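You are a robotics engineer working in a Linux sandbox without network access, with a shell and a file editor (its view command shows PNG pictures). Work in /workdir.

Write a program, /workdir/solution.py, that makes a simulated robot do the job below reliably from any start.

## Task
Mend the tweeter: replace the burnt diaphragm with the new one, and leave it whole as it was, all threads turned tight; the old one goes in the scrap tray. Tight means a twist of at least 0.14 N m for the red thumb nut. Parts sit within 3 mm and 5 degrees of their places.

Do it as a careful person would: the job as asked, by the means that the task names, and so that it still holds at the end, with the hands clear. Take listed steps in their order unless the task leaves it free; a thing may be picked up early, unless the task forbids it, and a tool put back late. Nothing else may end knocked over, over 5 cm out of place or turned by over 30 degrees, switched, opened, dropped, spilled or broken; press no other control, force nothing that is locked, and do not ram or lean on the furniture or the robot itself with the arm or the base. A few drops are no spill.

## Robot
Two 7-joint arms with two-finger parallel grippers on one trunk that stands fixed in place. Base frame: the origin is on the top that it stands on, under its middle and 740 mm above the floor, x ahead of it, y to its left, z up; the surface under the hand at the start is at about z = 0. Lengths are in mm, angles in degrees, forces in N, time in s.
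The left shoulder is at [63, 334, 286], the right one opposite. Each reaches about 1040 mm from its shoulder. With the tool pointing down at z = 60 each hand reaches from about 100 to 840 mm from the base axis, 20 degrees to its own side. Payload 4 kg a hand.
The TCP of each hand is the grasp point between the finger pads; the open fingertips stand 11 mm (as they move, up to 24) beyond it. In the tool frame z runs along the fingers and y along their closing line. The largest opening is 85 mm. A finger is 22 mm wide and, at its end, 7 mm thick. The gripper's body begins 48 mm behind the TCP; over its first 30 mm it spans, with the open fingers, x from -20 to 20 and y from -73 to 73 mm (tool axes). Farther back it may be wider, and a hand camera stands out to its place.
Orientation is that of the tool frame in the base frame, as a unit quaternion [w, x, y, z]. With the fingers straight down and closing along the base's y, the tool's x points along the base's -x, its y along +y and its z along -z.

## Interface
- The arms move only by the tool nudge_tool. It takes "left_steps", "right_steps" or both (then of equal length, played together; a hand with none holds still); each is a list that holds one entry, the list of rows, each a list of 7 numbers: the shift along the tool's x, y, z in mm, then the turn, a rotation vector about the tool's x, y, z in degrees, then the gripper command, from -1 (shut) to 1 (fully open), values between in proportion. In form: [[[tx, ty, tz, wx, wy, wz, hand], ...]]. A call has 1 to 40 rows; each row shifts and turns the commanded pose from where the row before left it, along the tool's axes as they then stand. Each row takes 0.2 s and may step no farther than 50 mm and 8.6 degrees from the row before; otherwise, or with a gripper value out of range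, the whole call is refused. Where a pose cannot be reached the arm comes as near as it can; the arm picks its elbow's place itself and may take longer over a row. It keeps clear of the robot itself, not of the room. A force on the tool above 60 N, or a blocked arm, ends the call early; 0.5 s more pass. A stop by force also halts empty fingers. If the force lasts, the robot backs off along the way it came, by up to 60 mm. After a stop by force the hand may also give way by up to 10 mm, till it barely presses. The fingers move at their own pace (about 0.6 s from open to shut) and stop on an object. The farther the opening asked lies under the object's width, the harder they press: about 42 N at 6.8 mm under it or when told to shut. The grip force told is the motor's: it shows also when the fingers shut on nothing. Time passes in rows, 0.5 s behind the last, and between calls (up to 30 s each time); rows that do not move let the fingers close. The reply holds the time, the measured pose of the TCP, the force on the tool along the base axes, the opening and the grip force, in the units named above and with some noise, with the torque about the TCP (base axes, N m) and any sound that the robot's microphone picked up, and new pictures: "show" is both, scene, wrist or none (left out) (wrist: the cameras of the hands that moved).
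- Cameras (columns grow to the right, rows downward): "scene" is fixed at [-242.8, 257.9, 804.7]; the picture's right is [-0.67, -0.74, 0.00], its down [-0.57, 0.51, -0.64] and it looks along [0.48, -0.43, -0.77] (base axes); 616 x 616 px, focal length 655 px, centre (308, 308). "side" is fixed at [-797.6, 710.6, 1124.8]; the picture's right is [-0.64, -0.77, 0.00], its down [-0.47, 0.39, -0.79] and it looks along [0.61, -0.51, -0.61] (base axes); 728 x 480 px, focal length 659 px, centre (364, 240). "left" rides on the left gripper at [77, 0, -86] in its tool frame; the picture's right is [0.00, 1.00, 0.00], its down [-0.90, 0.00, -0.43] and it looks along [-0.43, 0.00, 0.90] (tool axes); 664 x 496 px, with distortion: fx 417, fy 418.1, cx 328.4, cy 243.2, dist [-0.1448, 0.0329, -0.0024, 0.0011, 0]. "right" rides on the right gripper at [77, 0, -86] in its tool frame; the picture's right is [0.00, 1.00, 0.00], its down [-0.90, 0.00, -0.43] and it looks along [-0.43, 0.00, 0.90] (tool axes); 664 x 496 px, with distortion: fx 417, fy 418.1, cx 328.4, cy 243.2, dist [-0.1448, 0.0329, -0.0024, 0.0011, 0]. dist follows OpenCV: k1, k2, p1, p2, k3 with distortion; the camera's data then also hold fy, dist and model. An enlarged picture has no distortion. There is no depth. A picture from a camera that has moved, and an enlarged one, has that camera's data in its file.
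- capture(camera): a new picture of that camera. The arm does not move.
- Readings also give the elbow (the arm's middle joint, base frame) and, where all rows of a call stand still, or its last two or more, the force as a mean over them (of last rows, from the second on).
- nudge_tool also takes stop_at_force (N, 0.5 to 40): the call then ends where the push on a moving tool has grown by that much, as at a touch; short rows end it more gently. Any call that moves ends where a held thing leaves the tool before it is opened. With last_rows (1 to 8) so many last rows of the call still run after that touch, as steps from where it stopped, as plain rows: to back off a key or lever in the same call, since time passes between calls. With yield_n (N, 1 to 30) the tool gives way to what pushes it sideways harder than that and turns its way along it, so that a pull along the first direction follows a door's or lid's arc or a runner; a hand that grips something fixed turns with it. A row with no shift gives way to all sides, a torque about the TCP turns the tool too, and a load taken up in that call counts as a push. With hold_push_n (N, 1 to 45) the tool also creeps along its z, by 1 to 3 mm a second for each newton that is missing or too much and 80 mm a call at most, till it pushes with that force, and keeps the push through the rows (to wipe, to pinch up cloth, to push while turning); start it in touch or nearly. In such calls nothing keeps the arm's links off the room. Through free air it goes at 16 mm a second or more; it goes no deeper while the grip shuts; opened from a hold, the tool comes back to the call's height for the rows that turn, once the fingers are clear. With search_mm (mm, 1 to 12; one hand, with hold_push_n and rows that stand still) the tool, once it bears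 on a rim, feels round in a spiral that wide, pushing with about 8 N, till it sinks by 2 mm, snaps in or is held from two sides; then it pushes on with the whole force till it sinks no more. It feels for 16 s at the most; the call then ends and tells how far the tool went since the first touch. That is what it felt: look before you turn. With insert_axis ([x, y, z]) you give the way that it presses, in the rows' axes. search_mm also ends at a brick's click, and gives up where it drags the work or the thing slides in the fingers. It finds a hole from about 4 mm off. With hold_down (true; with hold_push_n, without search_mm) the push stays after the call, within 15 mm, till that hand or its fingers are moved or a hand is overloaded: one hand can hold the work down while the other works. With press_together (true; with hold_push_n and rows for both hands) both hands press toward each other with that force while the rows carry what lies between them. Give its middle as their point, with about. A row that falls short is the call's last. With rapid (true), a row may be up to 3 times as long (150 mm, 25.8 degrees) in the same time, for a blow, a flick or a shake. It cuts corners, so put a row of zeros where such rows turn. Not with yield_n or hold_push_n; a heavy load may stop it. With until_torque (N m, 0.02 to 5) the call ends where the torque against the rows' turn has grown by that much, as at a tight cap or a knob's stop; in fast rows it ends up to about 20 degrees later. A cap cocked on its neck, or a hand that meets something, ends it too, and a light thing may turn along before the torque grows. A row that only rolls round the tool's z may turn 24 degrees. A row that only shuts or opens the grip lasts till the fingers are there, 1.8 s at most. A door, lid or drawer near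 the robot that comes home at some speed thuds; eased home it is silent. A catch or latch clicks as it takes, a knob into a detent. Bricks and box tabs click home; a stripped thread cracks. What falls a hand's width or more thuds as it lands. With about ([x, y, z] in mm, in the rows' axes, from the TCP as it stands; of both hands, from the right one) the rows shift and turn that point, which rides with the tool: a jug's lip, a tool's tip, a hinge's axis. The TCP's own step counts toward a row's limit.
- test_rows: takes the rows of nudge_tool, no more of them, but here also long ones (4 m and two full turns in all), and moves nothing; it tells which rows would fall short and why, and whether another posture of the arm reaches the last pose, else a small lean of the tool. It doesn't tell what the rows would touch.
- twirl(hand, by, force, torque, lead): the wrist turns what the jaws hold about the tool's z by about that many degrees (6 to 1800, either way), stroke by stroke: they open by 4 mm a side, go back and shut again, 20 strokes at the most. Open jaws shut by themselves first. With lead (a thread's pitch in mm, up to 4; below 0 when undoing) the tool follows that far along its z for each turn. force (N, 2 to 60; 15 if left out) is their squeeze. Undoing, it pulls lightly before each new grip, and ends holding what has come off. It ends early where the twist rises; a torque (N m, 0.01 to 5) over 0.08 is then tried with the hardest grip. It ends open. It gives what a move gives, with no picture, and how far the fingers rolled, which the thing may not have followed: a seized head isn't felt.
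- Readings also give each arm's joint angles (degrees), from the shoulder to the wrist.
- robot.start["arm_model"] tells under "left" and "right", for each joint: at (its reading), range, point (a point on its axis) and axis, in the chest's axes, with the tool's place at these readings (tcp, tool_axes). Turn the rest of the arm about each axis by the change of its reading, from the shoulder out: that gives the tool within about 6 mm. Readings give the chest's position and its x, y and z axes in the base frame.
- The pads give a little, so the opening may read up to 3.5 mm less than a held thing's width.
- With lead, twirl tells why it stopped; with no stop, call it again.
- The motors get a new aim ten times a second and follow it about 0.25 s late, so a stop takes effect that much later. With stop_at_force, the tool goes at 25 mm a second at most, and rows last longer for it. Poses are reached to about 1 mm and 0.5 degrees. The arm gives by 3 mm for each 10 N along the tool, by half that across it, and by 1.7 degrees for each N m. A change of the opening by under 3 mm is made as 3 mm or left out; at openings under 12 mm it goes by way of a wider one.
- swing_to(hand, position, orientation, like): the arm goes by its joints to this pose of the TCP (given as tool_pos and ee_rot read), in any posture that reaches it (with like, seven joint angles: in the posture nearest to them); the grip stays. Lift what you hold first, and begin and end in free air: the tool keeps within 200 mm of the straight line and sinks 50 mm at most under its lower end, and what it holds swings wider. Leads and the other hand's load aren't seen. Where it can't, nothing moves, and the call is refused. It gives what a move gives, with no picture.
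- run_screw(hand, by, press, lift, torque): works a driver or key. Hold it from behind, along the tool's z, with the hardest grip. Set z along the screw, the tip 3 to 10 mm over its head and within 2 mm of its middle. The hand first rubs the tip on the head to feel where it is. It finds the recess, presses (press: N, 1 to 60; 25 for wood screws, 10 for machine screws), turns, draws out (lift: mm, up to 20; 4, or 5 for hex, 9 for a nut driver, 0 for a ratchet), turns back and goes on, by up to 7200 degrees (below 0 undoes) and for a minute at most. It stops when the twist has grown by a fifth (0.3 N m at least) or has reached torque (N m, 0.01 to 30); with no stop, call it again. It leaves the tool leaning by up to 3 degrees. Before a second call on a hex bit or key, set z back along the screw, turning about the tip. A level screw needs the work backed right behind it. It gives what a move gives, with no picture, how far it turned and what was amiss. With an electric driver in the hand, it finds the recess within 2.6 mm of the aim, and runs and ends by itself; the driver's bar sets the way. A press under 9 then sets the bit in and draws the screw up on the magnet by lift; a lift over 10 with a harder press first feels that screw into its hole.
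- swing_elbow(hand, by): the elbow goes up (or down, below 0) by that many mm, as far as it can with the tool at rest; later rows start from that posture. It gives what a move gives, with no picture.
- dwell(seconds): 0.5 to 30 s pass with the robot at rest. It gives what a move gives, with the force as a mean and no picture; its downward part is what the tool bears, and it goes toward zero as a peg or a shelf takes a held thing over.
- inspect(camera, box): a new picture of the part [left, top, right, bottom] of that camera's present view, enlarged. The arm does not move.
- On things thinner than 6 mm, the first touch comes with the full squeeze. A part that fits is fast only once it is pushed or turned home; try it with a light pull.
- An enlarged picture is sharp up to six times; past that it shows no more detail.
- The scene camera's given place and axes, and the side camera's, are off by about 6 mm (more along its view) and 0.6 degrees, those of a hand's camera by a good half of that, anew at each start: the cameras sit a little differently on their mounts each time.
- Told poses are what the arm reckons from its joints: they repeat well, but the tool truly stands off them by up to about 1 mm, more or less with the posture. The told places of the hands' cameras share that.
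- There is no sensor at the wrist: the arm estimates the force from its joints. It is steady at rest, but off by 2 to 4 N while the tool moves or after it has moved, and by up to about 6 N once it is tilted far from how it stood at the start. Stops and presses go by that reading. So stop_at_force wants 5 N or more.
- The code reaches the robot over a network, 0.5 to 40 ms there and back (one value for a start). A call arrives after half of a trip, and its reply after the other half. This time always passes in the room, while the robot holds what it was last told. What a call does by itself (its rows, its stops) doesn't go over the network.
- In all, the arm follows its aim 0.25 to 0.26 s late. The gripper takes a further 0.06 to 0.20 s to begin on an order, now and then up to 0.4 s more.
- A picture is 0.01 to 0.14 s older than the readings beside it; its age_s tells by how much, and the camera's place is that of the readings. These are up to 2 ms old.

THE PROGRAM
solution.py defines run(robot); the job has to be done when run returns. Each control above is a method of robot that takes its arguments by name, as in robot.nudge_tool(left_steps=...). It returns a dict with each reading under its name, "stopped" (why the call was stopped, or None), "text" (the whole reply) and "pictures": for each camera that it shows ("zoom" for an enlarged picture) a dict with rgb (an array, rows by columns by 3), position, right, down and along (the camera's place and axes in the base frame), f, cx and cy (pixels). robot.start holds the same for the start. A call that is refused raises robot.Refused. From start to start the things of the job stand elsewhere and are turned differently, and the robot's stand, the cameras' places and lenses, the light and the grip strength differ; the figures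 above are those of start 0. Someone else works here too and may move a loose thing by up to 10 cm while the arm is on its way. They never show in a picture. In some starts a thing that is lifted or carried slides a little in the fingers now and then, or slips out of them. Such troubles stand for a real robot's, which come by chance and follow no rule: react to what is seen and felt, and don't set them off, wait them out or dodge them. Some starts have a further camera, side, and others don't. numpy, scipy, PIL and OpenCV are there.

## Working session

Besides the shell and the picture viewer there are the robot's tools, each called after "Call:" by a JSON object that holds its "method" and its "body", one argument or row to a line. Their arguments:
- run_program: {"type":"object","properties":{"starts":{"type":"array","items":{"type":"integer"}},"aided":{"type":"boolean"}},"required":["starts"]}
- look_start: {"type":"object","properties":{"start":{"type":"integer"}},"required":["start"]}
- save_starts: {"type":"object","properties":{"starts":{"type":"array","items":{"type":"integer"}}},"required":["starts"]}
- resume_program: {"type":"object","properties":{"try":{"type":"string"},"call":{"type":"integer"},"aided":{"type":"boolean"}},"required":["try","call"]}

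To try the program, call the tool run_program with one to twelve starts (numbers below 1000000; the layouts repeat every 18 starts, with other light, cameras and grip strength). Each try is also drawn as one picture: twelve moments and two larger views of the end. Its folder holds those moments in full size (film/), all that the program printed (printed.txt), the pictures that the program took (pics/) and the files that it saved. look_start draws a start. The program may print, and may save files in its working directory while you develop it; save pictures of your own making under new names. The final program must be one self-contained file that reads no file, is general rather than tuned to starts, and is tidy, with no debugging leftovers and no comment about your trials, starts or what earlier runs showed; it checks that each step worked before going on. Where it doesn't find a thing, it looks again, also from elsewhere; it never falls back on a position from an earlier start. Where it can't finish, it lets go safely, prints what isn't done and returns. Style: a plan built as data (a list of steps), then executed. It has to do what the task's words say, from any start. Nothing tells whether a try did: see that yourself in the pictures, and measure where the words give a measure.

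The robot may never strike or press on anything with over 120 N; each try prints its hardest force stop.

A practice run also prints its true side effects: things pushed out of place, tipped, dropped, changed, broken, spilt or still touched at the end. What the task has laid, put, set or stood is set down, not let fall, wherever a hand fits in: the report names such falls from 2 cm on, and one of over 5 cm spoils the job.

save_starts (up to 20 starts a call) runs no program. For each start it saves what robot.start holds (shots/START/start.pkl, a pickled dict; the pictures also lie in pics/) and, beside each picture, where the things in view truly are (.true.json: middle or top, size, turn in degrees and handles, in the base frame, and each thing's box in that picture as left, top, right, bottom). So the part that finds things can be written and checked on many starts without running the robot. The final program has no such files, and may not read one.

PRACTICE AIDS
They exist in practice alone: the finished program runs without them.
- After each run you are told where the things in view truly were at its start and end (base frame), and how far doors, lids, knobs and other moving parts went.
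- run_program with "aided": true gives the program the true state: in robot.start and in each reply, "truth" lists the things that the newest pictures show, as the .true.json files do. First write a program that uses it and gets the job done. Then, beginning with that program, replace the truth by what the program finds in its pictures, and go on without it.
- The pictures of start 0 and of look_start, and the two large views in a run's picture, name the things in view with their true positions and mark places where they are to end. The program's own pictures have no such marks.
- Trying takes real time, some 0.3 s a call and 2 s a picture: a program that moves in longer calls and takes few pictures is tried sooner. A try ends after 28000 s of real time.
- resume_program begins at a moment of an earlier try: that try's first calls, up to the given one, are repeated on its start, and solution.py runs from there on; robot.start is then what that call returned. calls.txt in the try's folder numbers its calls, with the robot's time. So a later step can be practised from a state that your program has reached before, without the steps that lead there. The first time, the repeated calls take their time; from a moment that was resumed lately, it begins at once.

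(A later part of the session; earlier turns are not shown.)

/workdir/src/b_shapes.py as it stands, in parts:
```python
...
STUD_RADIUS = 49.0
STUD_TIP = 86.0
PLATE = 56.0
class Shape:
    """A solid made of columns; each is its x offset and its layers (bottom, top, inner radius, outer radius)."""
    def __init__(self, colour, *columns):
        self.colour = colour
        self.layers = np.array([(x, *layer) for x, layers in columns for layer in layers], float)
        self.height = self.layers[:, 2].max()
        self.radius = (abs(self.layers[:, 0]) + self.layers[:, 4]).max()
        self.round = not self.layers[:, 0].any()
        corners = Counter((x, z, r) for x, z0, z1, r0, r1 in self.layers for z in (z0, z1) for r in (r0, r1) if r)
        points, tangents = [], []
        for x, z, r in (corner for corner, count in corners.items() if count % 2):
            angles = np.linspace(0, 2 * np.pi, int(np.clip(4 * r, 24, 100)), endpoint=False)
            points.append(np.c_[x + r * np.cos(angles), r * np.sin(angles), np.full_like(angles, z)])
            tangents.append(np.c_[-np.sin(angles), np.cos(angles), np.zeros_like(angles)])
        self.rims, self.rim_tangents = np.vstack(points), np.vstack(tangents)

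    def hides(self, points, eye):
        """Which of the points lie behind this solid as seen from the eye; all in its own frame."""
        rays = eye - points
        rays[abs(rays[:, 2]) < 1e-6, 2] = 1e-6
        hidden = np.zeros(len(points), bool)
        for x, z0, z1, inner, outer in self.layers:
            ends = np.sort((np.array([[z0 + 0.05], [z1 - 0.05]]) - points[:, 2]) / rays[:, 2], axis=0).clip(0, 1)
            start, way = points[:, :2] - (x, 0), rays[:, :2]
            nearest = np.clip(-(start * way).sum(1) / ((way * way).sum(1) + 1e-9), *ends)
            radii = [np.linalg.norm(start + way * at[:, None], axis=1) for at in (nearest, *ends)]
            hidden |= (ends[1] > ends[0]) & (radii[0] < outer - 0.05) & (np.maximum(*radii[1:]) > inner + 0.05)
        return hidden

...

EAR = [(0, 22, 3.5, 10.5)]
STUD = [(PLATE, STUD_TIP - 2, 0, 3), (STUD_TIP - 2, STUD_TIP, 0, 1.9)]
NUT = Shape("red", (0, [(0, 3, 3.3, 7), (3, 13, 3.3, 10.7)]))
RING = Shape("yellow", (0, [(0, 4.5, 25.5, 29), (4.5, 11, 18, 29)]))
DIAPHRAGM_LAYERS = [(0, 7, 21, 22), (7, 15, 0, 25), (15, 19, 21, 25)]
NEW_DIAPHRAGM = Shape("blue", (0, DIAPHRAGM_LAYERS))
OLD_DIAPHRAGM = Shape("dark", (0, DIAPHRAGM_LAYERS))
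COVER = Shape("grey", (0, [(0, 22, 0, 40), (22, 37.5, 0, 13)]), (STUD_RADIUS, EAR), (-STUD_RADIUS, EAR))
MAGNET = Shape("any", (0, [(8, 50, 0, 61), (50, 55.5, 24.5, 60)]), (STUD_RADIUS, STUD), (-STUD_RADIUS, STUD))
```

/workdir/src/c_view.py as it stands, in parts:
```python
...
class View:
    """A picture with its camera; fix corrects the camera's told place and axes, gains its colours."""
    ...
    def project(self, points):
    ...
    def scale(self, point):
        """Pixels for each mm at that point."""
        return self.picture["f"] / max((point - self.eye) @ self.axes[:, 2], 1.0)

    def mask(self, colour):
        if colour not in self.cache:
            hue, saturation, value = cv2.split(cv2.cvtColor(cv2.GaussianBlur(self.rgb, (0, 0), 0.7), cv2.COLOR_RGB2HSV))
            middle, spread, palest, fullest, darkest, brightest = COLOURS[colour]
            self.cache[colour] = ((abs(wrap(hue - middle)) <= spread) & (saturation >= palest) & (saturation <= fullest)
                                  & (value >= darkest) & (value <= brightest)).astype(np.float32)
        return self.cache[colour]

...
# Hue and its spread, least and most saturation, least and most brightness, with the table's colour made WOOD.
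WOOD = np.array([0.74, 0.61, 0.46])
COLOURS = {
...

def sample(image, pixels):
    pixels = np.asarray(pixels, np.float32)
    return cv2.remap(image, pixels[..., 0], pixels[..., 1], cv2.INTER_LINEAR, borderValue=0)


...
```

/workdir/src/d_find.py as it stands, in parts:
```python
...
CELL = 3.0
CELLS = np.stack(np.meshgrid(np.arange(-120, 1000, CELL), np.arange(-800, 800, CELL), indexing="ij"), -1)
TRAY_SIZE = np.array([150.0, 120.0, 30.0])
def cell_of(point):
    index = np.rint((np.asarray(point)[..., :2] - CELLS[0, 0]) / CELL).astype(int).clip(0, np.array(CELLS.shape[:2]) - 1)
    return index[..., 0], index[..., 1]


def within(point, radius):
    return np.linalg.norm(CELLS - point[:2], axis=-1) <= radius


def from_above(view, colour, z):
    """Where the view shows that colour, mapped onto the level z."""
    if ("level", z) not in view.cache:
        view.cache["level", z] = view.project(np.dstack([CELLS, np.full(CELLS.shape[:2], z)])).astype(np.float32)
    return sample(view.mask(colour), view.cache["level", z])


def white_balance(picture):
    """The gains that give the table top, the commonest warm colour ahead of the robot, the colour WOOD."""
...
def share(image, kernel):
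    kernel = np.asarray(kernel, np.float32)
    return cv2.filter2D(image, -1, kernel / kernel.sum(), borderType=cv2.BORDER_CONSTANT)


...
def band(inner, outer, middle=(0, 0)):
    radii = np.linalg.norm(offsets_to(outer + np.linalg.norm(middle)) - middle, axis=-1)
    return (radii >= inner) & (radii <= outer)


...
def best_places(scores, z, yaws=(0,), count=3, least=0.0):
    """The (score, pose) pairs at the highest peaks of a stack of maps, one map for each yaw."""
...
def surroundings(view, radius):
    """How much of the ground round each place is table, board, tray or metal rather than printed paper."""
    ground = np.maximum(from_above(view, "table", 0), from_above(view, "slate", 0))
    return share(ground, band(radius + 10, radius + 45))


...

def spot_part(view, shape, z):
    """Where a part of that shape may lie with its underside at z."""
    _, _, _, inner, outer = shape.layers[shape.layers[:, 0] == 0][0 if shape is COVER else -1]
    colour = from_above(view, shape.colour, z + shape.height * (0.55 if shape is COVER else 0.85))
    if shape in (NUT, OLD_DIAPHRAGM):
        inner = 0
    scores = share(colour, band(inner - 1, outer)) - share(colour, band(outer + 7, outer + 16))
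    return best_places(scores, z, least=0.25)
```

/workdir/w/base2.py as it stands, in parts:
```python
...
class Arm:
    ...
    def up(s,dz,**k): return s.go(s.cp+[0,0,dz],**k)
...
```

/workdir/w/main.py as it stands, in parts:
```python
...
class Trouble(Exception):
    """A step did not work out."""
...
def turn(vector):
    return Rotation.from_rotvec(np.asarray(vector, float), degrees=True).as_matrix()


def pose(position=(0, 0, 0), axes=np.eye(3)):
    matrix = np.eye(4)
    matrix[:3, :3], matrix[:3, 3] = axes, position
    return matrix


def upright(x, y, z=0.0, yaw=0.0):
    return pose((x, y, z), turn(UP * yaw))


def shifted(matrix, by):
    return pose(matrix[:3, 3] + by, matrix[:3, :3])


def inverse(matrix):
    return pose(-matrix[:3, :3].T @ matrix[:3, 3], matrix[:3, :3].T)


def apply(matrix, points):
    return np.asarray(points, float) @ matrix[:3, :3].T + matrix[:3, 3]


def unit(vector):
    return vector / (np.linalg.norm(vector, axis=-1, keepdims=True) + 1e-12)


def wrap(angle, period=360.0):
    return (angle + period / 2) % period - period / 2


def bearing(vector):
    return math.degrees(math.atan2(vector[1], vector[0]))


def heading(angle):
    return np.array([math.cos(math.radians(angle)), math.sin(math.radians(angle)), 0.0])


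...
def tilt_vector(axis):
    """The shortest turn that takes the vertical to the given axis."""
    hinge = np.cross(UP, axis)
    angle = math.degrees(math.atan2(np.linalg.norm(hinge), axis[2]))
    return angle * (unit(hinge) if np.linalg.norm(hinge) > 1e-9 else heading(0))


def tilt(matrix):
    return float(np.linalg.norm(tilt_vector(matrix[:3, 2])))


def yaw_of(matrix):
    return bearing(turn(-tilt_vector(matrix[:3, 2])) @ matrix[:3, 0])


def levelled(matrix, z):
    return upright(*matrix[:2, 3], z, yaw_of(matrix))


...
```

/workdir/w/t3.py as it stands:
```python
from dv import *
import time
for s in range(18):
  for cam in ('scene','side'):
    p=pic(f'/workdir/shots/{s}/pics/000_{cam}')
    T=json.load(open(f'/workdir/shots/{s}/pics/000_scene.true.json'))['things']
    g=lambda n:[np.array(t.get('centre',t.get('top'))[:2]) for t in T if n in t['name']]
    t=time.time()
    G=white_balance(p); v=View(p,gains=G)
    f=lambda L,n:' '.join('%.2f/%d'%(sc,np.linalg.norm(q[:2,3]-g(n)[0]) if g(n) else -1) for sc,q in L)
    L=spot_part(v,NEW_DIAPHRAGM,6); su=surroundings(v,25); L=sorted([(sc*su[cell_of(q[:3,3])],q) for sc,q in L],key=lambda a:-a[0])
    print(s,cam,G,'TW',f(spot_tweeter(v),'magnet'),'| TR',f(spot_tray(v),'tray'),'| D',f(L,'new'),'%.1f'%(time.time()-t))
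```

```bash
cd /workdir; grep -h -i "test_rows\|fall short\|falls short\|out of reach" runs/*/printed.txt runs/*/calls.txt | cut -c1-420 | head -8; echo; grep -h "^twirl" runs/009_start1/printed.txt | cut -c1-520 | head -3; grep -h "left the tool" runs/*/printed.txt | cut -c1-400 | head -2; python3 - <<'E'
import pickle,numpy as np
for s in (0,1,9):
    d=pickle.load(open(f'shots/{s}/start.pkl','rb'))
    for h in ('left','right'): print(s,h,d['arm_model'][h]['point'][:2],d['chest position'])
E
head -c 600 runs/009_start1/calls.txt; ls runs/009_start1
```

```text
    ['right hand out of reach, approached as far as the arm can: row 6 (row 6: joint 4 at its end (1 is at the shoulder); short by 4.0 mm and 2.0 degrees)', "right joints allow a turn about the tool's z of: [90.0, -360.0]"]
    ['right hand out of reach, approached as far as the arm can: row 5 (row 5: the arm would meet the other arm; short by 33.0 mm and 0.0 degrees)', "right joints allow a turn about the tool's z of: [0.0, -360.0]"]
    ['right hand out of reach, approached as far as the arm can: row 1 (row 1: the arm would meet the other arm; short by 10.0 mm and 0.0 degrees)', "right joints allow a turn about the tool's z of: [0.0, -360.0]"]
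## test_rows {}
right hand would fall short: row 1 (row 1: the arm would meet the other arm; short by 381.0 mm and 0.0 degrees; another posture of the arm reaches the last pose)
{'stopped': None, 'text': 'right hand would fall short: row 1 (row 1: the arm would meet the other arm; short by 381.0 mm and 0.0 degrees; another posture of the arm reaches the last pose)', 'right hand would fall short': 'row 1 (row 1: the arm would meet the other arm; short by 381.0 mm and 0.0 degrees; another posture of the arm reaches the last pose)', 'truth': [{'name': 'tweeter magnet', 'centre': [371.0, -168.0,
    ['right hand out of reach, approached as far as the arm can: row 1 (row 1: the arm would meet the other arm; short by 29.0 mm and 0.0 degrees)', "right joints allow a turn about the tool's z of: [0.0, -360.0]"]
go [ 351.7 -297.3  150. ] -> [396.6, -218.2, 146.1] az 120.7 F [-0.9, 1.1, -0.4] Tz 0.05 gap 36.0 0.1 q 125 -175 t 459.0 ['right hand out of reach, approached as far as the arm can: row 5 (row 5: joint 6, 7 at its end (1 is at the sh']

twirl{'hand': 'right', 'by': 200, 'force': 20, 'torque': 0.2, 'lead': 1} -> [413.8, -192.8, 104.3] az 86.3 F [0.5, -0.6, -0.3] Tz -0.09 gap 32.3 0.1 q -70 12 t 127.9 ['fingers rolled: 42.0', 'strokes: 2', 'stopped: the twist at the wrist rose to the torque asked for']
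twirl{'hand': 'right', 'by': 100, 'force': 20, 'torque': 0.3, 'lead': 1} -> [413.9, -192.6, 104.2] az 71.9 F [-0.2, 0.6, 1.0] Tz 0.03 gap 32.3 0.1 q -66 0 t 139.5 ['fingers rolled: 2.0', 'strokes: 2', 'stopped: the twist at the wrist rose to the torque asked for']
twirl{'hand': 'right', 'by': 100, 'force': 20, 'torque': 0.6, 'lead': 1} -> [414.3, -193.2, 104.0] az -27.7 F [-0.2, 0.0, 0.4] Tz -0.08 gap 32.3 0.1 q -13 -58 t 148.9 ['fingers rolled: 100.0', 'strokes: 2']
go [ 328.8 -143.6  140. ]{'show': 'wrist'} -> [328.9, -142.7, 118.3] az 140.7 F [-0.2, 0.4, 0.1] Tz 0.08 gap 14.7 0.1 q3,7 -77.6 48.2 t 261.4 stopped in row 1 (right hand): the held thing left the tool; the commanded pose is now the measured one ['stopped in row 1 (right hand): the held thing left the tool; the commanded pose is now the measured one']
go [ 291. -388.  160.]{} -> [295.1, -379.1, 156.9] az 60.1 F [-0.4, -0.3, -0.5] Tz -0.02 gap 9.1 0.1 q3,7 -83.6 30.3 t 280.1 stopped in row 6 (right hand): the held thing left the tool; the commanded pose is now the measured one ['heard: thud, thud', 'stopped in row 6 (right hand): the held thing left the tool; the commanded pose is now the measured one']
0 left [[60.0, 330.0, -128.3], [63.0, 334.5, 0.0]] [-0.1, 0.1, 285.7]
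0 right [[60.0, -330.0, -128.3], [64.6, -327.2, 0.0]] [-0.1, 0.1, 285.7]
1 left [[60.0, 330.0, -128.3], [62.8, 334.6, 0.0]] [0.0, -0.0, 285.7]
1 right [[60.0, -330.0, -128.3], [63.6, -334.0, 0.0]] [0.0, -0.0, 285.7]
9 left [[60.0, 330.0, -128.3], [56.7, 334.3, 0.0]] [-0.1, 0.0, 285.8]
9 right [[60.0, -330.0, -128.3], [59.0, -335.3, 0.0]] [-0.1, 0.0, 285.8]
1 9.6 s swing_to
2 16.9 s swing_to
3 18.2 s nudge_tool
4 20.1 s nudge_tool
5 21.1 s dwell
6 22.2 s dwell
7 23.2 s dwell
8 24.2 s dwell
9 25.2 s dwell
10 26.2 s dwell
11 27.2 s dwell
12 28.2 s dwell
13 29.3 s nudge_tool
14 30.4 s dwell
15 31.4 s dwell
16 32.4 s dwell
17 33.4 s dwell
18 34.4 s dwell
19 35.4 s dwell
20 36.4 s dwell
21 37.4 s dwell
22 38.1 s nudge_tool
23 38.9 s nudge_tool
24 39.6 s nudge_tool
25 40.3 s nudge_tool
26 41.2 s nudge_tool
27 48.6 s nudge_tool
28 49.5 s nudge_tool
29 50.4 s nudge_tool
30 51.5 s nudge_tool
31 52.7 s nudge_tool
32 53.6 s nudge_tool
33 54.4 s nudge_tool
3calls.txt
film
film.png
pics
printed.txt
solution.py
```

```bash
cd /workdir; w/lg runs/006_start0/printed.txt 200 | grep -v '^roll\|^jaws 30\|^jaws 15' | cut -c1-175 | sed -n 1,70p
```

```text
swing -> [300.1, -480.1, 420.0] az -30.1 F [-1.1, -0.2, -0.6] Tz -0.03 gap 85.1 0.0 q 5 2 t 7.5 
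swing -> [300, 0.3, 300.3] az -54.3 F [-0.7, 0, -1.6] Tz 0.04 gap 85.1 0.0 q -1 0 t 15.2 
go [ 152.5 -147.2  140. ] -> [152.4, -147.1, 138.9] az -72.2 F [0.2, -0.5, -1.7] Tz 0.01 gap 33.7 0.0 q -9 -12 t 17.3 
go [ 152.7 -147.2  141.1] -> [152.4, -147, 140.4] az -72.2 F [0.4, -0.9, -1.8] Tz 0.02 gap 33.7 0.0 q -9 -12 t 18.0 
go [ 152.8 -147.4  140.7] -> [152.4, -147, 140.2] az -72.2 F [0.6, -0.7, -2.0] Tz 0.02 gap 33.7 0.0 q -9 -12 t 18.7 
go [ 152.5 -147.2  106. ]{'stop_at_force': 8} -> [152.8, -146.5, 105.5] az -72.2 F [0.3, 0.2, -1.0] Tz 0.15 gap 33.7 0.0 q -8 -12 t 20.7 
go [ 152.5 -147.2  114.4] -> [152.4, -147.2, 110.7] az 88.1 F [0.3, -1, -8.6] Tz 0.04 gap 21.6 32.2 q 53 -132 t 91.3 
pull 1920 0.10000000000000853
   T nut [153, -147, 90.0]  6.0 0 [84, 97.0]
   T nut [192, -58, 85.0]  -114.0 0 [78, 91.0]
go [ 152.5 -147.2  110.4] -> [152.4, -147.2, 110.7] az 88.1 F [-0.2, 1.3, -0.9] Tz 0.06 gap 21.6 32.8 q 53 -132 t 92.1 
go [ 152.5 -147.2  115.3] -> [152.5, -147.5, 111.6] az -131.8 F [-2.1, -4.2, -6.8] Tz -0.09 gap 22.0 36.7 q 5 56 t 101.7 
pull 2020 0.09999999999999432
   T nut [153, -147, 90.0]  106.0 0 [84, 97.0]
   T nut [192, -58, 85.0]  -114.0 0 [78, 91.0]
go [ 152.5 -147.2  111.3] -> [152.5, -147.5, 111.5] az -131.8 F [-2.5, -1.5, 1.0] Tz -0.09 gap 22.0 37.1 q 5 56 t 102.5 
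go [ 152.5 -147.2  115.6] -> [152.5, -147.6, 111.7] az -132.2 F [-1.3, -3.5, -7.0] Tz 0.05 gap 21.6 32.9 q 5 57 t 108.9 
pull 2120 0.0
   T nut [153, -147, 91.0]  -154.0 0 [84, 97.0]
   T nut [192, -58, 85.0]  -114.0 0 [78, 91.0]
go [ 152.5 -147.2  111.6] -> [152.5, -147.6, 111.7] az -132.2 F [-1.7, -1.2, 0.5] Tz 0.04 gap 21.6 32.9 q 5 57 t 109.6 
go [ 152.5 -147.2  115.9] -> [152.5, -147, 115.2] az -132.0 F [0.3, -0.8, -2.2] Tz 0.01 gap 21.6 33.0 q 4 56 t 115.9 
pull 2220 3.200000000000003
   T nut [153, -147, 94.0]  -54.0 0 [87, 100.0]
   T nut [192, -58, 85.0]  -114.0 0 [78, 91.0]
go [ 152.5 -147.2  135.9]{'stop_at_force': 8} -> [152.6, -146.8, 136.2] az -132.0 F [0, 1, -1.9] Tz -0.11 gap 21.6 33.0 q 4 56 t 117.2 
go [ 152.5 -147.2  140. ] -> [152.5, -146.9, 139.5] az -72.2 F [0.1, 1.4, -0.8] Tz -0.01 gap 21.6 33.4 q 20 5 t 119.3 
   T tweeter magnet [172, -103, 43.0] [122, 122, 86.0] -114.0 0 [0, 86.0]
   T nut [153, -147, 118.0]  6.0 1 [112, 125.0]
   T nut [192, -58, 85.0]  -114.0 0 [78, 91.0]
go [302.3 -72.7 140. ] -> [300.5, -73.3, 139.6] az -72.0 F [-0.8, 0.3, -1.2] Tz 0.11 gap 15.6 0.1 q 20 26 t 120.9 ['heard: thud', 'stopped in row 5 (left hand): the held thing
go [302.3 -72.7  40. ] -> [302.2, -73.3, 39.6] az -71.9 F [-0.6, 1.7, -0.4] Tz 0.2 gap 15.6 0.1 q 16 28 t 122.0 
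go [302.3 -72.7  22. ]{'stop_at_force': 5} -> [302.6, -73.1, 24.3] az -71.9 F [-0.8, 0.4, 0.7] Tz 0.07 gap 15.6 0.1 q 15 29 t 124.0 STOP6
jaws 40 -> [302.6, -73.1, 24.2] az -71.9 F [-0.5, -0.1, -0.1] Tz 0.07 gap 40.5 0.1 q 15 29 t 125.1 
go [302.3 -72.7  70. ] -> [302.2, -72.4, 70.4] az -71.9 F [0.5, -0.5, -1.9] Tz -0.03 gap 40.5 0.0 q 16 27 t 126.0 
go [302.3 -72.7 140. ] -> [302.3, -73, 140.3] az -72.0 F [-0.6, 0, -0.8] Tz 0.02 gap 40.5 0.0 q 18 24 t 127.2 
   T nut [221, -49, 7.0]  80.0 180 [0, 13.0]
   T nut [192, -58, 85.0]  -114.0 0 [78, 91.0]
wall 277.40208983421326
go [192.1 -58.2 140. ] -> [192.6, -58.4, 140.4] az -71.9 F [1.3, -0.3, -1.3] Tz -0.03 gap 34.3 0.0 q 18 12 t 128.3 
go [191.7 -58.  139.6] -> [191.4, -58, 139.4] az -72.0 F [-0.2, -0.5, 0.1] Tz 0.01 gap 34.3 0.0 q 18 12 t 129.0 
go [192.4 -58.1 140.2] -> [192.4, -57.9, 139.4] az -72.0 F [-0.8, -0.5, -0.7] Tz -0.02 gap 34.3 0.0 q 18 12 t 129.7 
go [192.1 -58.2 106. ]{'stop_at_force': 8} -> [192.2, -58.2, 105.8] az -72.0 F [0, -0.8, -0.5] Tz 0.14 gap 34.3 0.1 q 16 13 t 131.6 
go [192.1 -58.2 114.4] -> [192.1, -58.4, 111.1] az 88.2 F [0.1, -0.6, -9.5] Tz 0.05 gap 21.6 31.9 q 63 -115 t 200.7 
pull 1920 0.0
   T nut [221, -49, 7.0]  80.0 180 [0, 13.0]
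   T nut [192, -58, 90.0]  7.0 0 [84, 97.0]
go [192.1 -58.2 110.4] -> [192.1, -58.4, 111.1] az 88.1 F [-0.7, 1.6, 0.4] Tz 0.04 gap 21.6 32.7 q 63 -115 t 201.4 
go [192.1 -58.2 115.3] -> [192.4, -57.7, 111.8] az -131.8 F [2.3, 1.6, -7.4] Tz -0.05 gap 22.0 36.7 q -9 54 t 210.7 
pull 2020 0.09999999999999432
   T nut [221, -49, 7.0]  80.0 180 [0, 13.0]
   T nut [192, -58, 90.0]  107.0 0 [84, 97.0]
go [192.1 -58.2 111.3] -> [192.4, -57.8, 111.8] az -131.8 F [2.2, 3.2, -0.6] Tz -0.06 gap 22.0 36.5 q -9 54 t 211.4 
go [192.1 -58.2 115.6] -> [192.4, -57.8, 111.6] az -131.4 F [2.8, -0.8, -8.4] Tz -0.05 gap 21.6 32.3 q -10 54 t 218.3 
pull 2120 0.0
   T nut [221, -49, 7.0]  80.0 180 [0, 13.0]
   T nut [192, -58, 91.0]  -151.0 0 [84, 97.0]
go [192.1 -58.2 111.6] -> [192.4, -57.8, 111.6] az -131.5 F [2.2, 1, -0.2] Tz -0.01 gap 21.6 32.8 q -10 54 t 219.0 
go [192.1 -58.2 115.9] -> [192.4, -58.6, 116.2] az -131.9 F [-0.8, 0.7, -1.9] Tz -0.06 gap 21.6 32.3 q -9 55 t 225.4 
pull 2220 4.299999999999997
   T nut [221, -49, 7.0]  80.0 180 [0, 13.0]
   T nut [192, -59, 95.0]  -52.0 0 [88, 102.0]
go [192.1 -58.2 135.9]{'stop_at_force': 8} -> [191.8, -58.8, 136.4] az -131.9 F [-1.7, 0.3, -2.4] Tz -0.04 gap 21.6 33.4 q -10 55 t 226.7 
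go [192.1 -58.2 140. ] -> [191.8, -58.8, 139.6] az -72.0 F [0.8, -0.6, -1.8] Tz -0.03 gap 21.6 32.4 q 5 4 t 228.8 
   T tweeter magnet [172, -103, 43.0] [122, 122, 86.0] -114.0 0 [0, 86.0]
   T nut [221, -49, 7.0]  80.0 180 [0, 13.0]
   T nut [192, -59, 118.0]  7.0 1 [112, 125.0]
go [ 302.3 -132.7  140. ] -> [303, -132.8, 139.8] az -72.2 F [-0.9, 0.3, -1.3] Tz 0.05 gap 21.6 32.6 q 6 14 t 230.4 
go [ 302.3 -132.7   40. ] -> [302.4, -133.3, 40.3] az -72.2 F [0, 1.4, -0.3] Tz 0.02 gap 21.6 33.1 q 5 14 t 231.5 
go [ 302.3 -132.7   22. ]{'stop_at_force': 5} -> [301.9, -133.2, 27.7] az -72.2 F [-0.5, -0.2, -0.4] Tz 0.1 gap 21.6 32.8 q 4 14 t 233.5 STOP7
```

```bash
cd /workdir && python3 - <<'E'
s=open('src/c_view.py').read()
i=s.index('WOOD = np'); j=s.index('def sample')
s=s[:i]+'''WOOD = np.array([0.76, 0.655, 0.53])
COLOURS = {
    "any": (0, 180, 0, 1, 0, 99),
    "table": (32, 9, 0.21, 0.5, 0.42, 99),
    "red": (3, 13, 0.45, 1, 0.12, 99),
    "yellow": (46, 9, 0.55, 1, 0.25, 99),
    "blue": (216, 18, 0.28, 1, 0.1, 99),
    "slate": (200, 40, 0.03, 0.28, 0.3, 99),
    "grey": (0, 180, 0, 0.15, 0.25, 0.9),
    "dark": (0, 180, 0, 0.6, 0, 0.36),
}


'''+s[j:]
open('src/c_view.py','w').write(s)
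s=open('src/b_shapes.py').read()
s=s.replace('''        self.colour = colour
        self.layers''','''        self.colour, self.columns = colour, columns
        self.layers''')
s=s.replace('''    def hides(self''','''    def columns_at(self, x, z):
        return [(x + dx, [(z + z0, z + z1, *radii) for z0, z1, *radii in layers]) for dx, layers in self.columns]

    def hides(self''')
i=s.index('EAR = ')
s=s[:i]+'''EAR = [(0, 22, 3.5, 10.5)]
STUD = [(PLATE, STUD_TIP - 2, 0, 3), (STUD_TIP - 2, STUD_TIP, 0, 1.9)]
STUDS = [(STUD_RADIUS, STUD), (-STUD_RADIUS, STUD)]
DIAPHRAGM = (0, [(0, 7, 21, 22), (7, 15, 0, 25), (15, 19, 21, 25)])

NUT = Shape("red", (0, [(0, 3, 3.3, 7), (3, 13, 3.3, 10.7)]))
RING = Shape("yellow", (0, [(0, 5, 25.5, 29), (5, 11, 18, 29)]))
NEW_DIAPHRAGM = Shape("blue", DIAPHRAGM)
OLD_DIAPHRAGM = Shape("dark", DIAPHRAGM)
COVER = Shape("grey", (0, [(0, 22, 0, 40), (22, 37.5, 0, 13)]), (STUD_RADIUS, EAR), (-STUD_RADIUS, EAR))
MAGNET = Shape("any", (0, [(8, 50, 0, 61), (50, 55.5, 24.5, 60)]), *STUDS)
POLE = Shape("any", (0, [(50, 55.5, 24.5, 60)]), (0, [(50, 55.6, 0, 20.6)]))

DIAPHRAGM_SEAT, RING_SEAT, COVER_SEAT, NUT_SEAT = 49.0, 61.0, 56.0, 78.0
NUT_PAIR = Shape("red", *NUT.columns_at(STUD_RADIUS, NUT_SEAT), *NUT.columns_at(-STUD_RADIUS, NUT_SEAT))


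@dataclass(eq=False)
class Part:
    name: str
    shape: Shape
    width: float  # across the jaws
    grip_height: float  # of the fingertips over its underside
    seat: tuple  # x and z in the tweeter's frame
    mate: Shape  # what it goes onto, in the tweeter's frame
    engagement: float  # how far it must rise from its seat to be free
    match: float  # the least share of its edges that a picture of it shows
    seated: bool = True
    lost: bool = False
    pose: np.ndarray = None

    @property
    def middle(self):
        return apply(self.pose, UP * self.shape.height / 2)


def make_nut(name, x):
    mate = Shape("any", (x, [(COVER_SEAT, NUT_SEAT, *EAR[0][2:])]), (x, STUD))
    return Part(name, NUT, 22, 3, (x, NUT_SEAT), mate, 8, 0.6)


def make_parts():
    in_place = Shape("blue", *NEW_DIAPHRAGM.columns_at(0, DIAPHRAGM_SEAT))
    clamped = Shape("any", *RING.columns_at(0, RING_SEAT), *STUDS)
    return {part.name: part for part in (
        make_nut("first nut", STUD_RADIUS),
        make_nut("second nut", -STUD_RADIUS),
        Part("cover", COVER, 26, 27, (0, COVER_SEAT), clamped, 30, 0.42),
        Part("clamp ring", RING, 58, 2.2, (0, RING_SEAT), in_place, 7, 0.6),
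        Part("burnt diaphragm", OLD_DIAPHRAGM, 50, 9.7, (0, DIAPHRAGM_SEAT), POLE, 11, 0.5),
        Part("new diaphragm", NEW_DIAPHRAGM, 50, 9.7, (0, DIAPHRAGM_SEAT), POLE, 11, 0.55, seated=False),
    )}
'''
open('src/b_shapes.py','w').write(s)
s=open('src/d_find.py').read()
i=s.index('def spot_part')
s=s[:i]+'''def spot_magnet(view):
    table = from_above(view, "table", 50)
    scores = (1 - share(table, band(0, 55))) * share(np.maximum(table, from_above(view, "slate", 50)), band(66, 85))
    return best_places(scores * (1 - share(from_above(view, "red", 50), band(0, 55))), 0, least=0.35)


def spot_part(view, shape, z):
    """Where a part of that shape may lie, either way up, with its underside at z."""
    outer = shape.layers[shape.layers[:, 0] == 0, 4].max()
    inner = {RING: 21, NEW_DIAPHRAGM: 20}.get(shape, 0)
    colour = from_above(view, shape.colour, z + min(0.85 * shape.height, 22))
    scores = share(cv2.dilate(colour, np.ones((2, 2))), band(inner, outer)) - share(colour, band(outer + 8, outer + 17))
    return best_places(scores * (0.6 + 0.4 * surroundings(view, outer)), z, least=0.25)
'''
open('src/d_find.py','w').write(s)
E
cat > src/e_arm.py <<'E'


# ---------------------------------------------------------------- the arms

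UPPER_ARM, FOREARM, WRIST = 420.8, 314.4, 309.5
WIDEST = 85.0
DOWN = np.diag([1.0, -1.0, -1.0])


class Dropped(Trouble):
    """What the hand held has slipped out."""


def tool_axes(azimuth, lean=0.0, up=UP):
    """Fingers against up, the camera on the side of the azimuth; a lean above 0 raises the camera."""
    return turn(tilt_vector(up)) @ turn(UP * azimuth) @ DOWN @ turn((0, lean, 0))


def azimuth_of(tool):
    return yaw_of(tool @ pose(axes=DOWN))


def fingertip(opening):
    """How far the fingertips stand beyond the TCP."""
    return math.sqrt(57.5 ** 2 - (opening / 2 - 5.5) ** 2) - 33


def hand_points(opening):
    """Points on the outside of the hand, in the tool's frame."""
    half, tip = opening / 2, fingertip(opening)
    finger = [(half, tip), (half + 7, tip), (half + 14, tip - 14), (half + 24, tip - 36), (min(half + 38, 73), -48)]
    points = [(x, side * y, z) for y, z in finger for x in (-11, 0, 11) for side in (-1, 1)]
    points += [(x, y, -48) for x in (-20, 20) for y in (-30, 0, 30)]
    points += [(x, y, z) for x in (55, 78, 100) for y in (-22, 0, 22) for z in (-70, -115)]
    points += [(85, y, z) for y in (-45, 0, 45) for z in (-150, -200)]
    points += [radius * heading(angle) + UP * z for angle in range(0, 360, 45)
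               for radius, z in ((40, -80), (46, -130), (48, -190), (48, -250), (55, -310))]
    return np.array(points, float)


class Arm:
    """One arm with its hand and camera. Rows count from the commanded pose, so that is kept as aim."""

    def __init__(self, robot, side):
        self.robot, self.side = robot, side
        self.sign = 1 if side == "right" else -1
        joints = np.array(robot.start["arm_model"][side]["point"][:2]) + robot.start["chest position"]
        self.shoulder = np.array([*joints[0, :2], joints[1, 2]])
        self.held = self.grip = None
        self.note(robot.start)
        self.aim, self.opening = self.pose, min(self.gap, WIDEST)
        self.lens = robot.start["pictures"].get(side) or robot.capture(camera=side)["pictures"][side]
        camera = View(self.lens)
        self.mount = inverse(self.pose) @ pose(camera.eye, camera.axes)
        self.fix, self.gains = np.zeros(6), None

    def note(self, reply):
        w, x, y, z = reply[f"{self.side}_ee_rot"]
        self.pose = pose(reply[f"{self.side}_tool_pos"], Rotation.from_quat([x, y, z, w]).as_matrix())
        self.gap = reply[f"{self.side}_finger_gap"]
        if self.held:
            self.held.pose = self.pose @ self.grip
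        return reply

    def call(self, control, **arguments):
        try:
            return getattr(self.robot, control)(**arguments)
        except self.robot.Refused as refusal:
            raise Trouble(f"{control} was refused: {refusal}") from None

    def rows(self, goals, step, spin=8.0):
        rows, here = [], self.aim
        for goal in goals:
            way = goal[:3, 3] - here[:3, 3]
            swing = Rotation.from_matrix(here[:3, :3].T @ goal[:3, :3]).as_rotvec(degrees=True)
            count = math.ceil(max(np.linalg.norm(way) / step, np.linalg.norm(swing) / spin, 1))
            for k in range(count):
                shift = (here[:3, :3] @ turn(swing * k / count)).T @ way / count
                rows.append([*map(float, shift), *map(float, swing / count), 2 * self.opening / WIDEST - 1])
            here = goal
        return rows

    def move(self, *goals, step=30.0, spin=8.0, touch=None):
        """Go through the poses. With touch, stop at that force, and tell whether it came."""
        rows = self.rows(goals, step, spin)
        options = {"stop_at_force": touch} if touch else {}
        for first in range(0, len(rows), 40):
            start = self.aim
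            reply = self.note(self.call("nudge_tool", **{f"{self.side}_steps": [rows[first:first + 40]]}, **options))
            for row in rows[first:first + 40]:
                self.aim = self.aim @ pose(row[:3], turn(row[3:6]))
            stopped = reply["stopped"] or ""
            touched = "row's line" in stopped
            short = "out of reach" in reply["text"]
            if touched:
                way = unit(self.aim[:3, 3] - start[:3, 3])
                self.aim = pose(start[:3, 3] + way * (way @ (self.pose[:3, 3] - start[:3, 3])), self.aim[:3, :3])
            elif stopped or short:
                self.aim = self.pose
            if self.held and self.gap < self.held.width - 4:
                part, self.held = self.held, None
                part.lost = True
                raise Dropped(f"the {part.name} slipped out of the fingers")
            if touched:
                return True
            if stopped or short:
                raise Trouble(f"the {self.side} arm did not get there: {stopped or 'out of reach'}")
        return False

    def steer(self, goal, **options):
        """Move by as much as the measured pose lies off the goal, which takes out the joints' friction."""
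        return self.move(pose(self.aim[:3, 3] + goal[:3, 3] - self.pose[:3, 3], goal[:3, :3]), **options)

    def rise(self, by, **options):
        return self.move(shifted(self.aim, UP * by), **options)

    def roll_poses(self, angle, rise=0.0):
        count = math.ceil(abs(angle) / 23.5)
        return [shifted(self.aim, UP * rise * k / count) @ pose(axes=turn(UP * angle * k / count))
                for k in range(1, count + 1)]

    def roll(self, angle, rise=0.0):
        """Turn about the tool's z; above 0 is clockwise as seen from above."""
        if abs(angle) > 0.1:
            self.move(*self.roll_poses(angle, rise), spin=23.9)

    def can_roll(self, angle):
        rows = self.rows(self.roll_poses(angle), 30.0, 23.9)
        return "fall short" not in self.call("test_rows", **{f"{self.side}_steps": [rows]})["text"]

    def set_jaws(self, opening):
        self.opening = float(np.clip(opening, 0, WIDEST))
        self.move(self.aim)

    def swing_to(self, tool):
        """Go by the joints, into the posture with the elbow up."""
        out = apply(tool, -UP * WRIST) - self.shoulder
        span = np.linalg.norm(out)
        elbow = 180 - math.degrees(math.acos((UPPER_ARM ** 2 + FOREARM ** 2 - span ** 2) / (2 * UPPER_ARM * FOREARM)))
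        shoulder = math.degrees(math.acos(out[2] / span)
                                - math.acos((UPPER_ARM ** 2 + span ** 2 - FOREARM ** 2) / (2 * UPPER_ARM * span)))
        like = [self.sign * bearing(out), shoulder, 0, elbow, 0, 180 - shoulder - elbow, self.sign * self.twist(tool)]
        x, y, z, w = Rotation.from_matrix(tool[:3, :3]).as_quat()
        reply = self.note(self.call("swing_to", hand=self.side, position=tool[:3, 3].tolist(),
                                    orientation=[float(q) for q in (w, x, y, z)], like=[float(q) for q in like]))
        self.aim = self.pose if reply["stopped"] else tool

    def twirl(self, **arguments):
        reply = self.note(self.call("twirl", hand=self.side, **arguments))
        self.aim, self.opening = self.pose, self.gap
        return reply

    def outward(self, point):
        """The azimuth from the shoulder to that point; with the camera there, the wrist is in mid range."""
        return bearing(point - self.shoulder)

    def twist(self, tool):
        return wrap(azimuth_of(tool) - self.outward(tool[:3, 3]))

    def strain(self, tool):
        """By how much the pose lies outside the arm's easy reach."""
        span = np.linalg.norm(apply(tool, -UP * WRIST) - self.shoulder)
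        return max(0.0, 262 - span, span - 708)

    def body(self, opening=None):
        """Points on the hand and on what it holds, in the tool's frame."""
        points = hand_points(self.gap if opening is None else opening)
        return np.vstack([points, apply(self.grip, self.held.shape.rims[::12])]) if self.held else points

    def camera(self, tool):
        """The camera's view at that pose of the tool, for projecting."""
        right, down, along, position = (tool @ self.mount)[:3].T
        return View({**self.lens, "position": position, "right": right, "down": down, "along": along}, self.fix)

    def look(self):
        picture = self.call("capture", camera=self.side)["pictures"][self.side]
        if self.gains is None:
            self.gains = white_balance(picture)
        return View(picture, self.fix, self.gains)

    def zoom(self, point, radius):
        camera = self.camera(self.pose)
        half = np.minimum(max(radius * camera.scale(point), 42) * np.array([4 / 3, 1]), camera.size / 2 - 2)
        middle = np.clip(camera.project(point), half, camera.size - half)
        corners = [int(k) for k in (*(middle - half), *(middle + half))]
        picture = self.call("inspect", camera=self.side, box=corners)["pictures"]["zoom"]
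        return View(picture, self.fix, np.ones(3) if self.gains is None else self.gains)
E
cat > src/f_bench.py <<'E'


# ---------------------------------------------------------------- the bench

def distance_in(mask):
    """How far each cell lies inside the mask."""
    return cv2.distanceTransform(mask.astype(np.uint8), cv2.DIST_L2, 5) * CELL


def grown(heights, by):
    return cv2.dilate(heights, band(0, by).astype(np.uint8))


class Bench:
    """What is known of the table top and of the things on it. Ground not seen as bare counts as tall."""

    def __init__(self, shoulders):
        self.parts = make_parts()
        self.tweeter = self.tray = None
        self.bare = np.zeros(CELLS.shape[:2], bool)
        self.low = np.zeros(CELLS.shape[:2], bool)
        self.robot = np.zeros(CELLS.shape[:2], np.float32)
        for middle, radius, height in [((0, 0), 70, 125), ((0, 0), 28, 500)] + [(s, 58, 350) for s in shoulders]:
            self.robot[within(middle, radius)] = height

    def add(self, view):
        near = within(view.eye, 450)
        self.bare |= near & (from_above(view, "table", 0) > 0.5)
        self.low |= near & (from_above(view, "slate", 8) > 0.5)

    def seat_of(self, part):
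        return self.tweeter @ upright(part.seat[0], 0, part.seat[1])

    def put_tweeter(self, place):
        """Note where the tweeter stands, and with it all that sits on it."""
        old, self.tweeter = self.tweeter, levelled(place, 0)
        for part in self.parts.values():
            if part.seated:
                part.pose = self.seat_of(part) if old is None else self.tweeter @ inverse(old) @ part.pose

    def assembly(self):
        seated = [part for part in self.parts.values() if part.seated]
        return Shape("any", *MAGNET.columns, *(c for part in seated for c in part.shape.columns_at(*part.seat)))

    def solids(self, but=()):
        """The (shape, pose) pairs of the magnet and of the parts whose place is known."""
        parts = [(p.shape, p.pose) for p in self.parts.values() if p.pose is not None and not p.lost and p not in but]
        return parts + ([] if self.tweeter is None else [(MAGNET, self.tweeter)])

    def tray_edge(self):
        """How far each cell lies outside the tray."""
        local = (CELLS - self.tray[:2, 3]) @ self.tray[:2, :2]
        return (abs(local) - TRAY_SIZE[:2] / 2).max(-1)

    def heights(self, but=()):
        for shape, place in self.solids():
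            self.low |= within(place[:2, 3], shape.radius + (35 if shape is MAGNET else 15))
        if self.tray is not None:
            self.low |= self.tray_edge() < 15
        unknown = distance_in(~(self.bare | self.low))
        heights = np.maximum(self.robot, np.clip(3 * (unknown - 6), 0, 270))
        if self.tray is not None:
            edge = self.tray_edge()
            heights[edge < 0] = np.where(edge[edge < 0] > -6, TRAY_SIZE[2], 4)
        for shape, place in self.solids(but):
            slope = math.sin(math.radians(tilt(place)))
            for x, z0, z1, _, outer in shape.layers:
                ends = apply(place, [(x, 0, z0), (x, 0, z1)])
                spot = within(ends.mean(0), outer + slope * (z1 - z0) / 2)
                heights[spot] = np.maximum(heights[spot], ends[:, 2].max() + slope * outer)
        return heights

    def crowding(self, but=()):
        """A function that tells how badly some points run into, or come close to, what stands on the table."""
        tight = self.heights(but)
        loose = [grown(tight, by) for by in (5, 14)]

        def crowding(points):
            cells, total = cell_of(points), 0.0
            for heights, weight in zip([tight] + loose, (8.0, 2.0, 0.6)):
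                depths = np.clip(heights[cells] + 0.5 - points[:, 2], 0, 30)
                total += weight * (depths.max() + 0.05 * depths.sum())
            return total
        return crowding

    def free_spots(self, room, but=()):
        """Bare spots with that much room round them, the handiest first."""
        clear = cv2.morphologyEx(self.bare.astype(np.uint8), cv2.MORPH_CLOSE, np.ones((3, 3))) > 0
        space = distance_in(clear & (self.heights(but) == 0))
        margin = np.minimum(distance_in(self.bare | self.low), 110)
        cost = np.linalg.norm(CELLS - self.tweeter[:2, 3], axis=-1) - 0.8 * margin + 6 * np.maximum(room + 12 - space, 0)
        fits = (space >= room)[::3, ::3]
        return CELLS[::3, ::3][fits][np.argsort(cost[::3, ::3][fits])]
E
cd w && python3 t3.py | awk '{print $1,$2,$(NF-3),$(NF-2),$(NF-1)}' | paste - - - 
```

```text
0 scene 0.82/12 0.02/237 0.01/583	0 side 0.23/15 0.04/409 0.01/210	1 scene D 0.88/8 0.01/691
1 side 0.43/13 0.03/301 0.01/347	2 scene | D 0.89/4	2 side 0.73/1 0.11/358 0.10/354
3 scene 0.89/7 0.16/226 0.05/263	3 side D 0.70/2 0.01/436	4 scene 0.84/9 0.09/411 0.01/335
4 side 0.32/3 0.08/356 0.01/273	5 scene 0.66/7 0.06/347 0.02/445	5 side | D 0.94/7
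6 scene 0.79/5 0.11/445 0.07/350	6 side 0.70/10 0.07/293 0.01/320	7 scene 0.93/8 0.13/148 0.12/169
7 side 0.49/32 0.14/341 0.06/319	8 scene 0.69/5 0.10/542 0.01/473	8 side | D 0.74/2
9 scene 0.80/9 0.13/454 0.11/475	9 side | D 0.55/3	10 scene 0.82/15 0.09/381 0.05/418
10 side 0.79/4 0.04/408 0.01/422	11 scene D 0.71/21 0.09/264	11 side 0.52/14 0.03/479 0.01/462
12 scene 0.84/12 0.06/310 0.02/395	12 side 0.83/14 0.08/281 0.05/215	13 scene 0.93/16 0.13/124 0.10/142
13 side 0.91/1 0.10/196 0.03/261	14 scene 0.66/15 0.02/475 0.00/312	14 side 0.78/14 0.08/435 0.07/327
15 scene 0.29/20 0.12/397 0.03/503	15 side 0.10/422 0.10/403 0.09/436	16 scene | D 0.84/9
16 side 0.44/2 0.01/381 0.01/528	17 scene D 0.91/9 0.05/248	17 side 0.37/4 0.06/312 0.01/402
```

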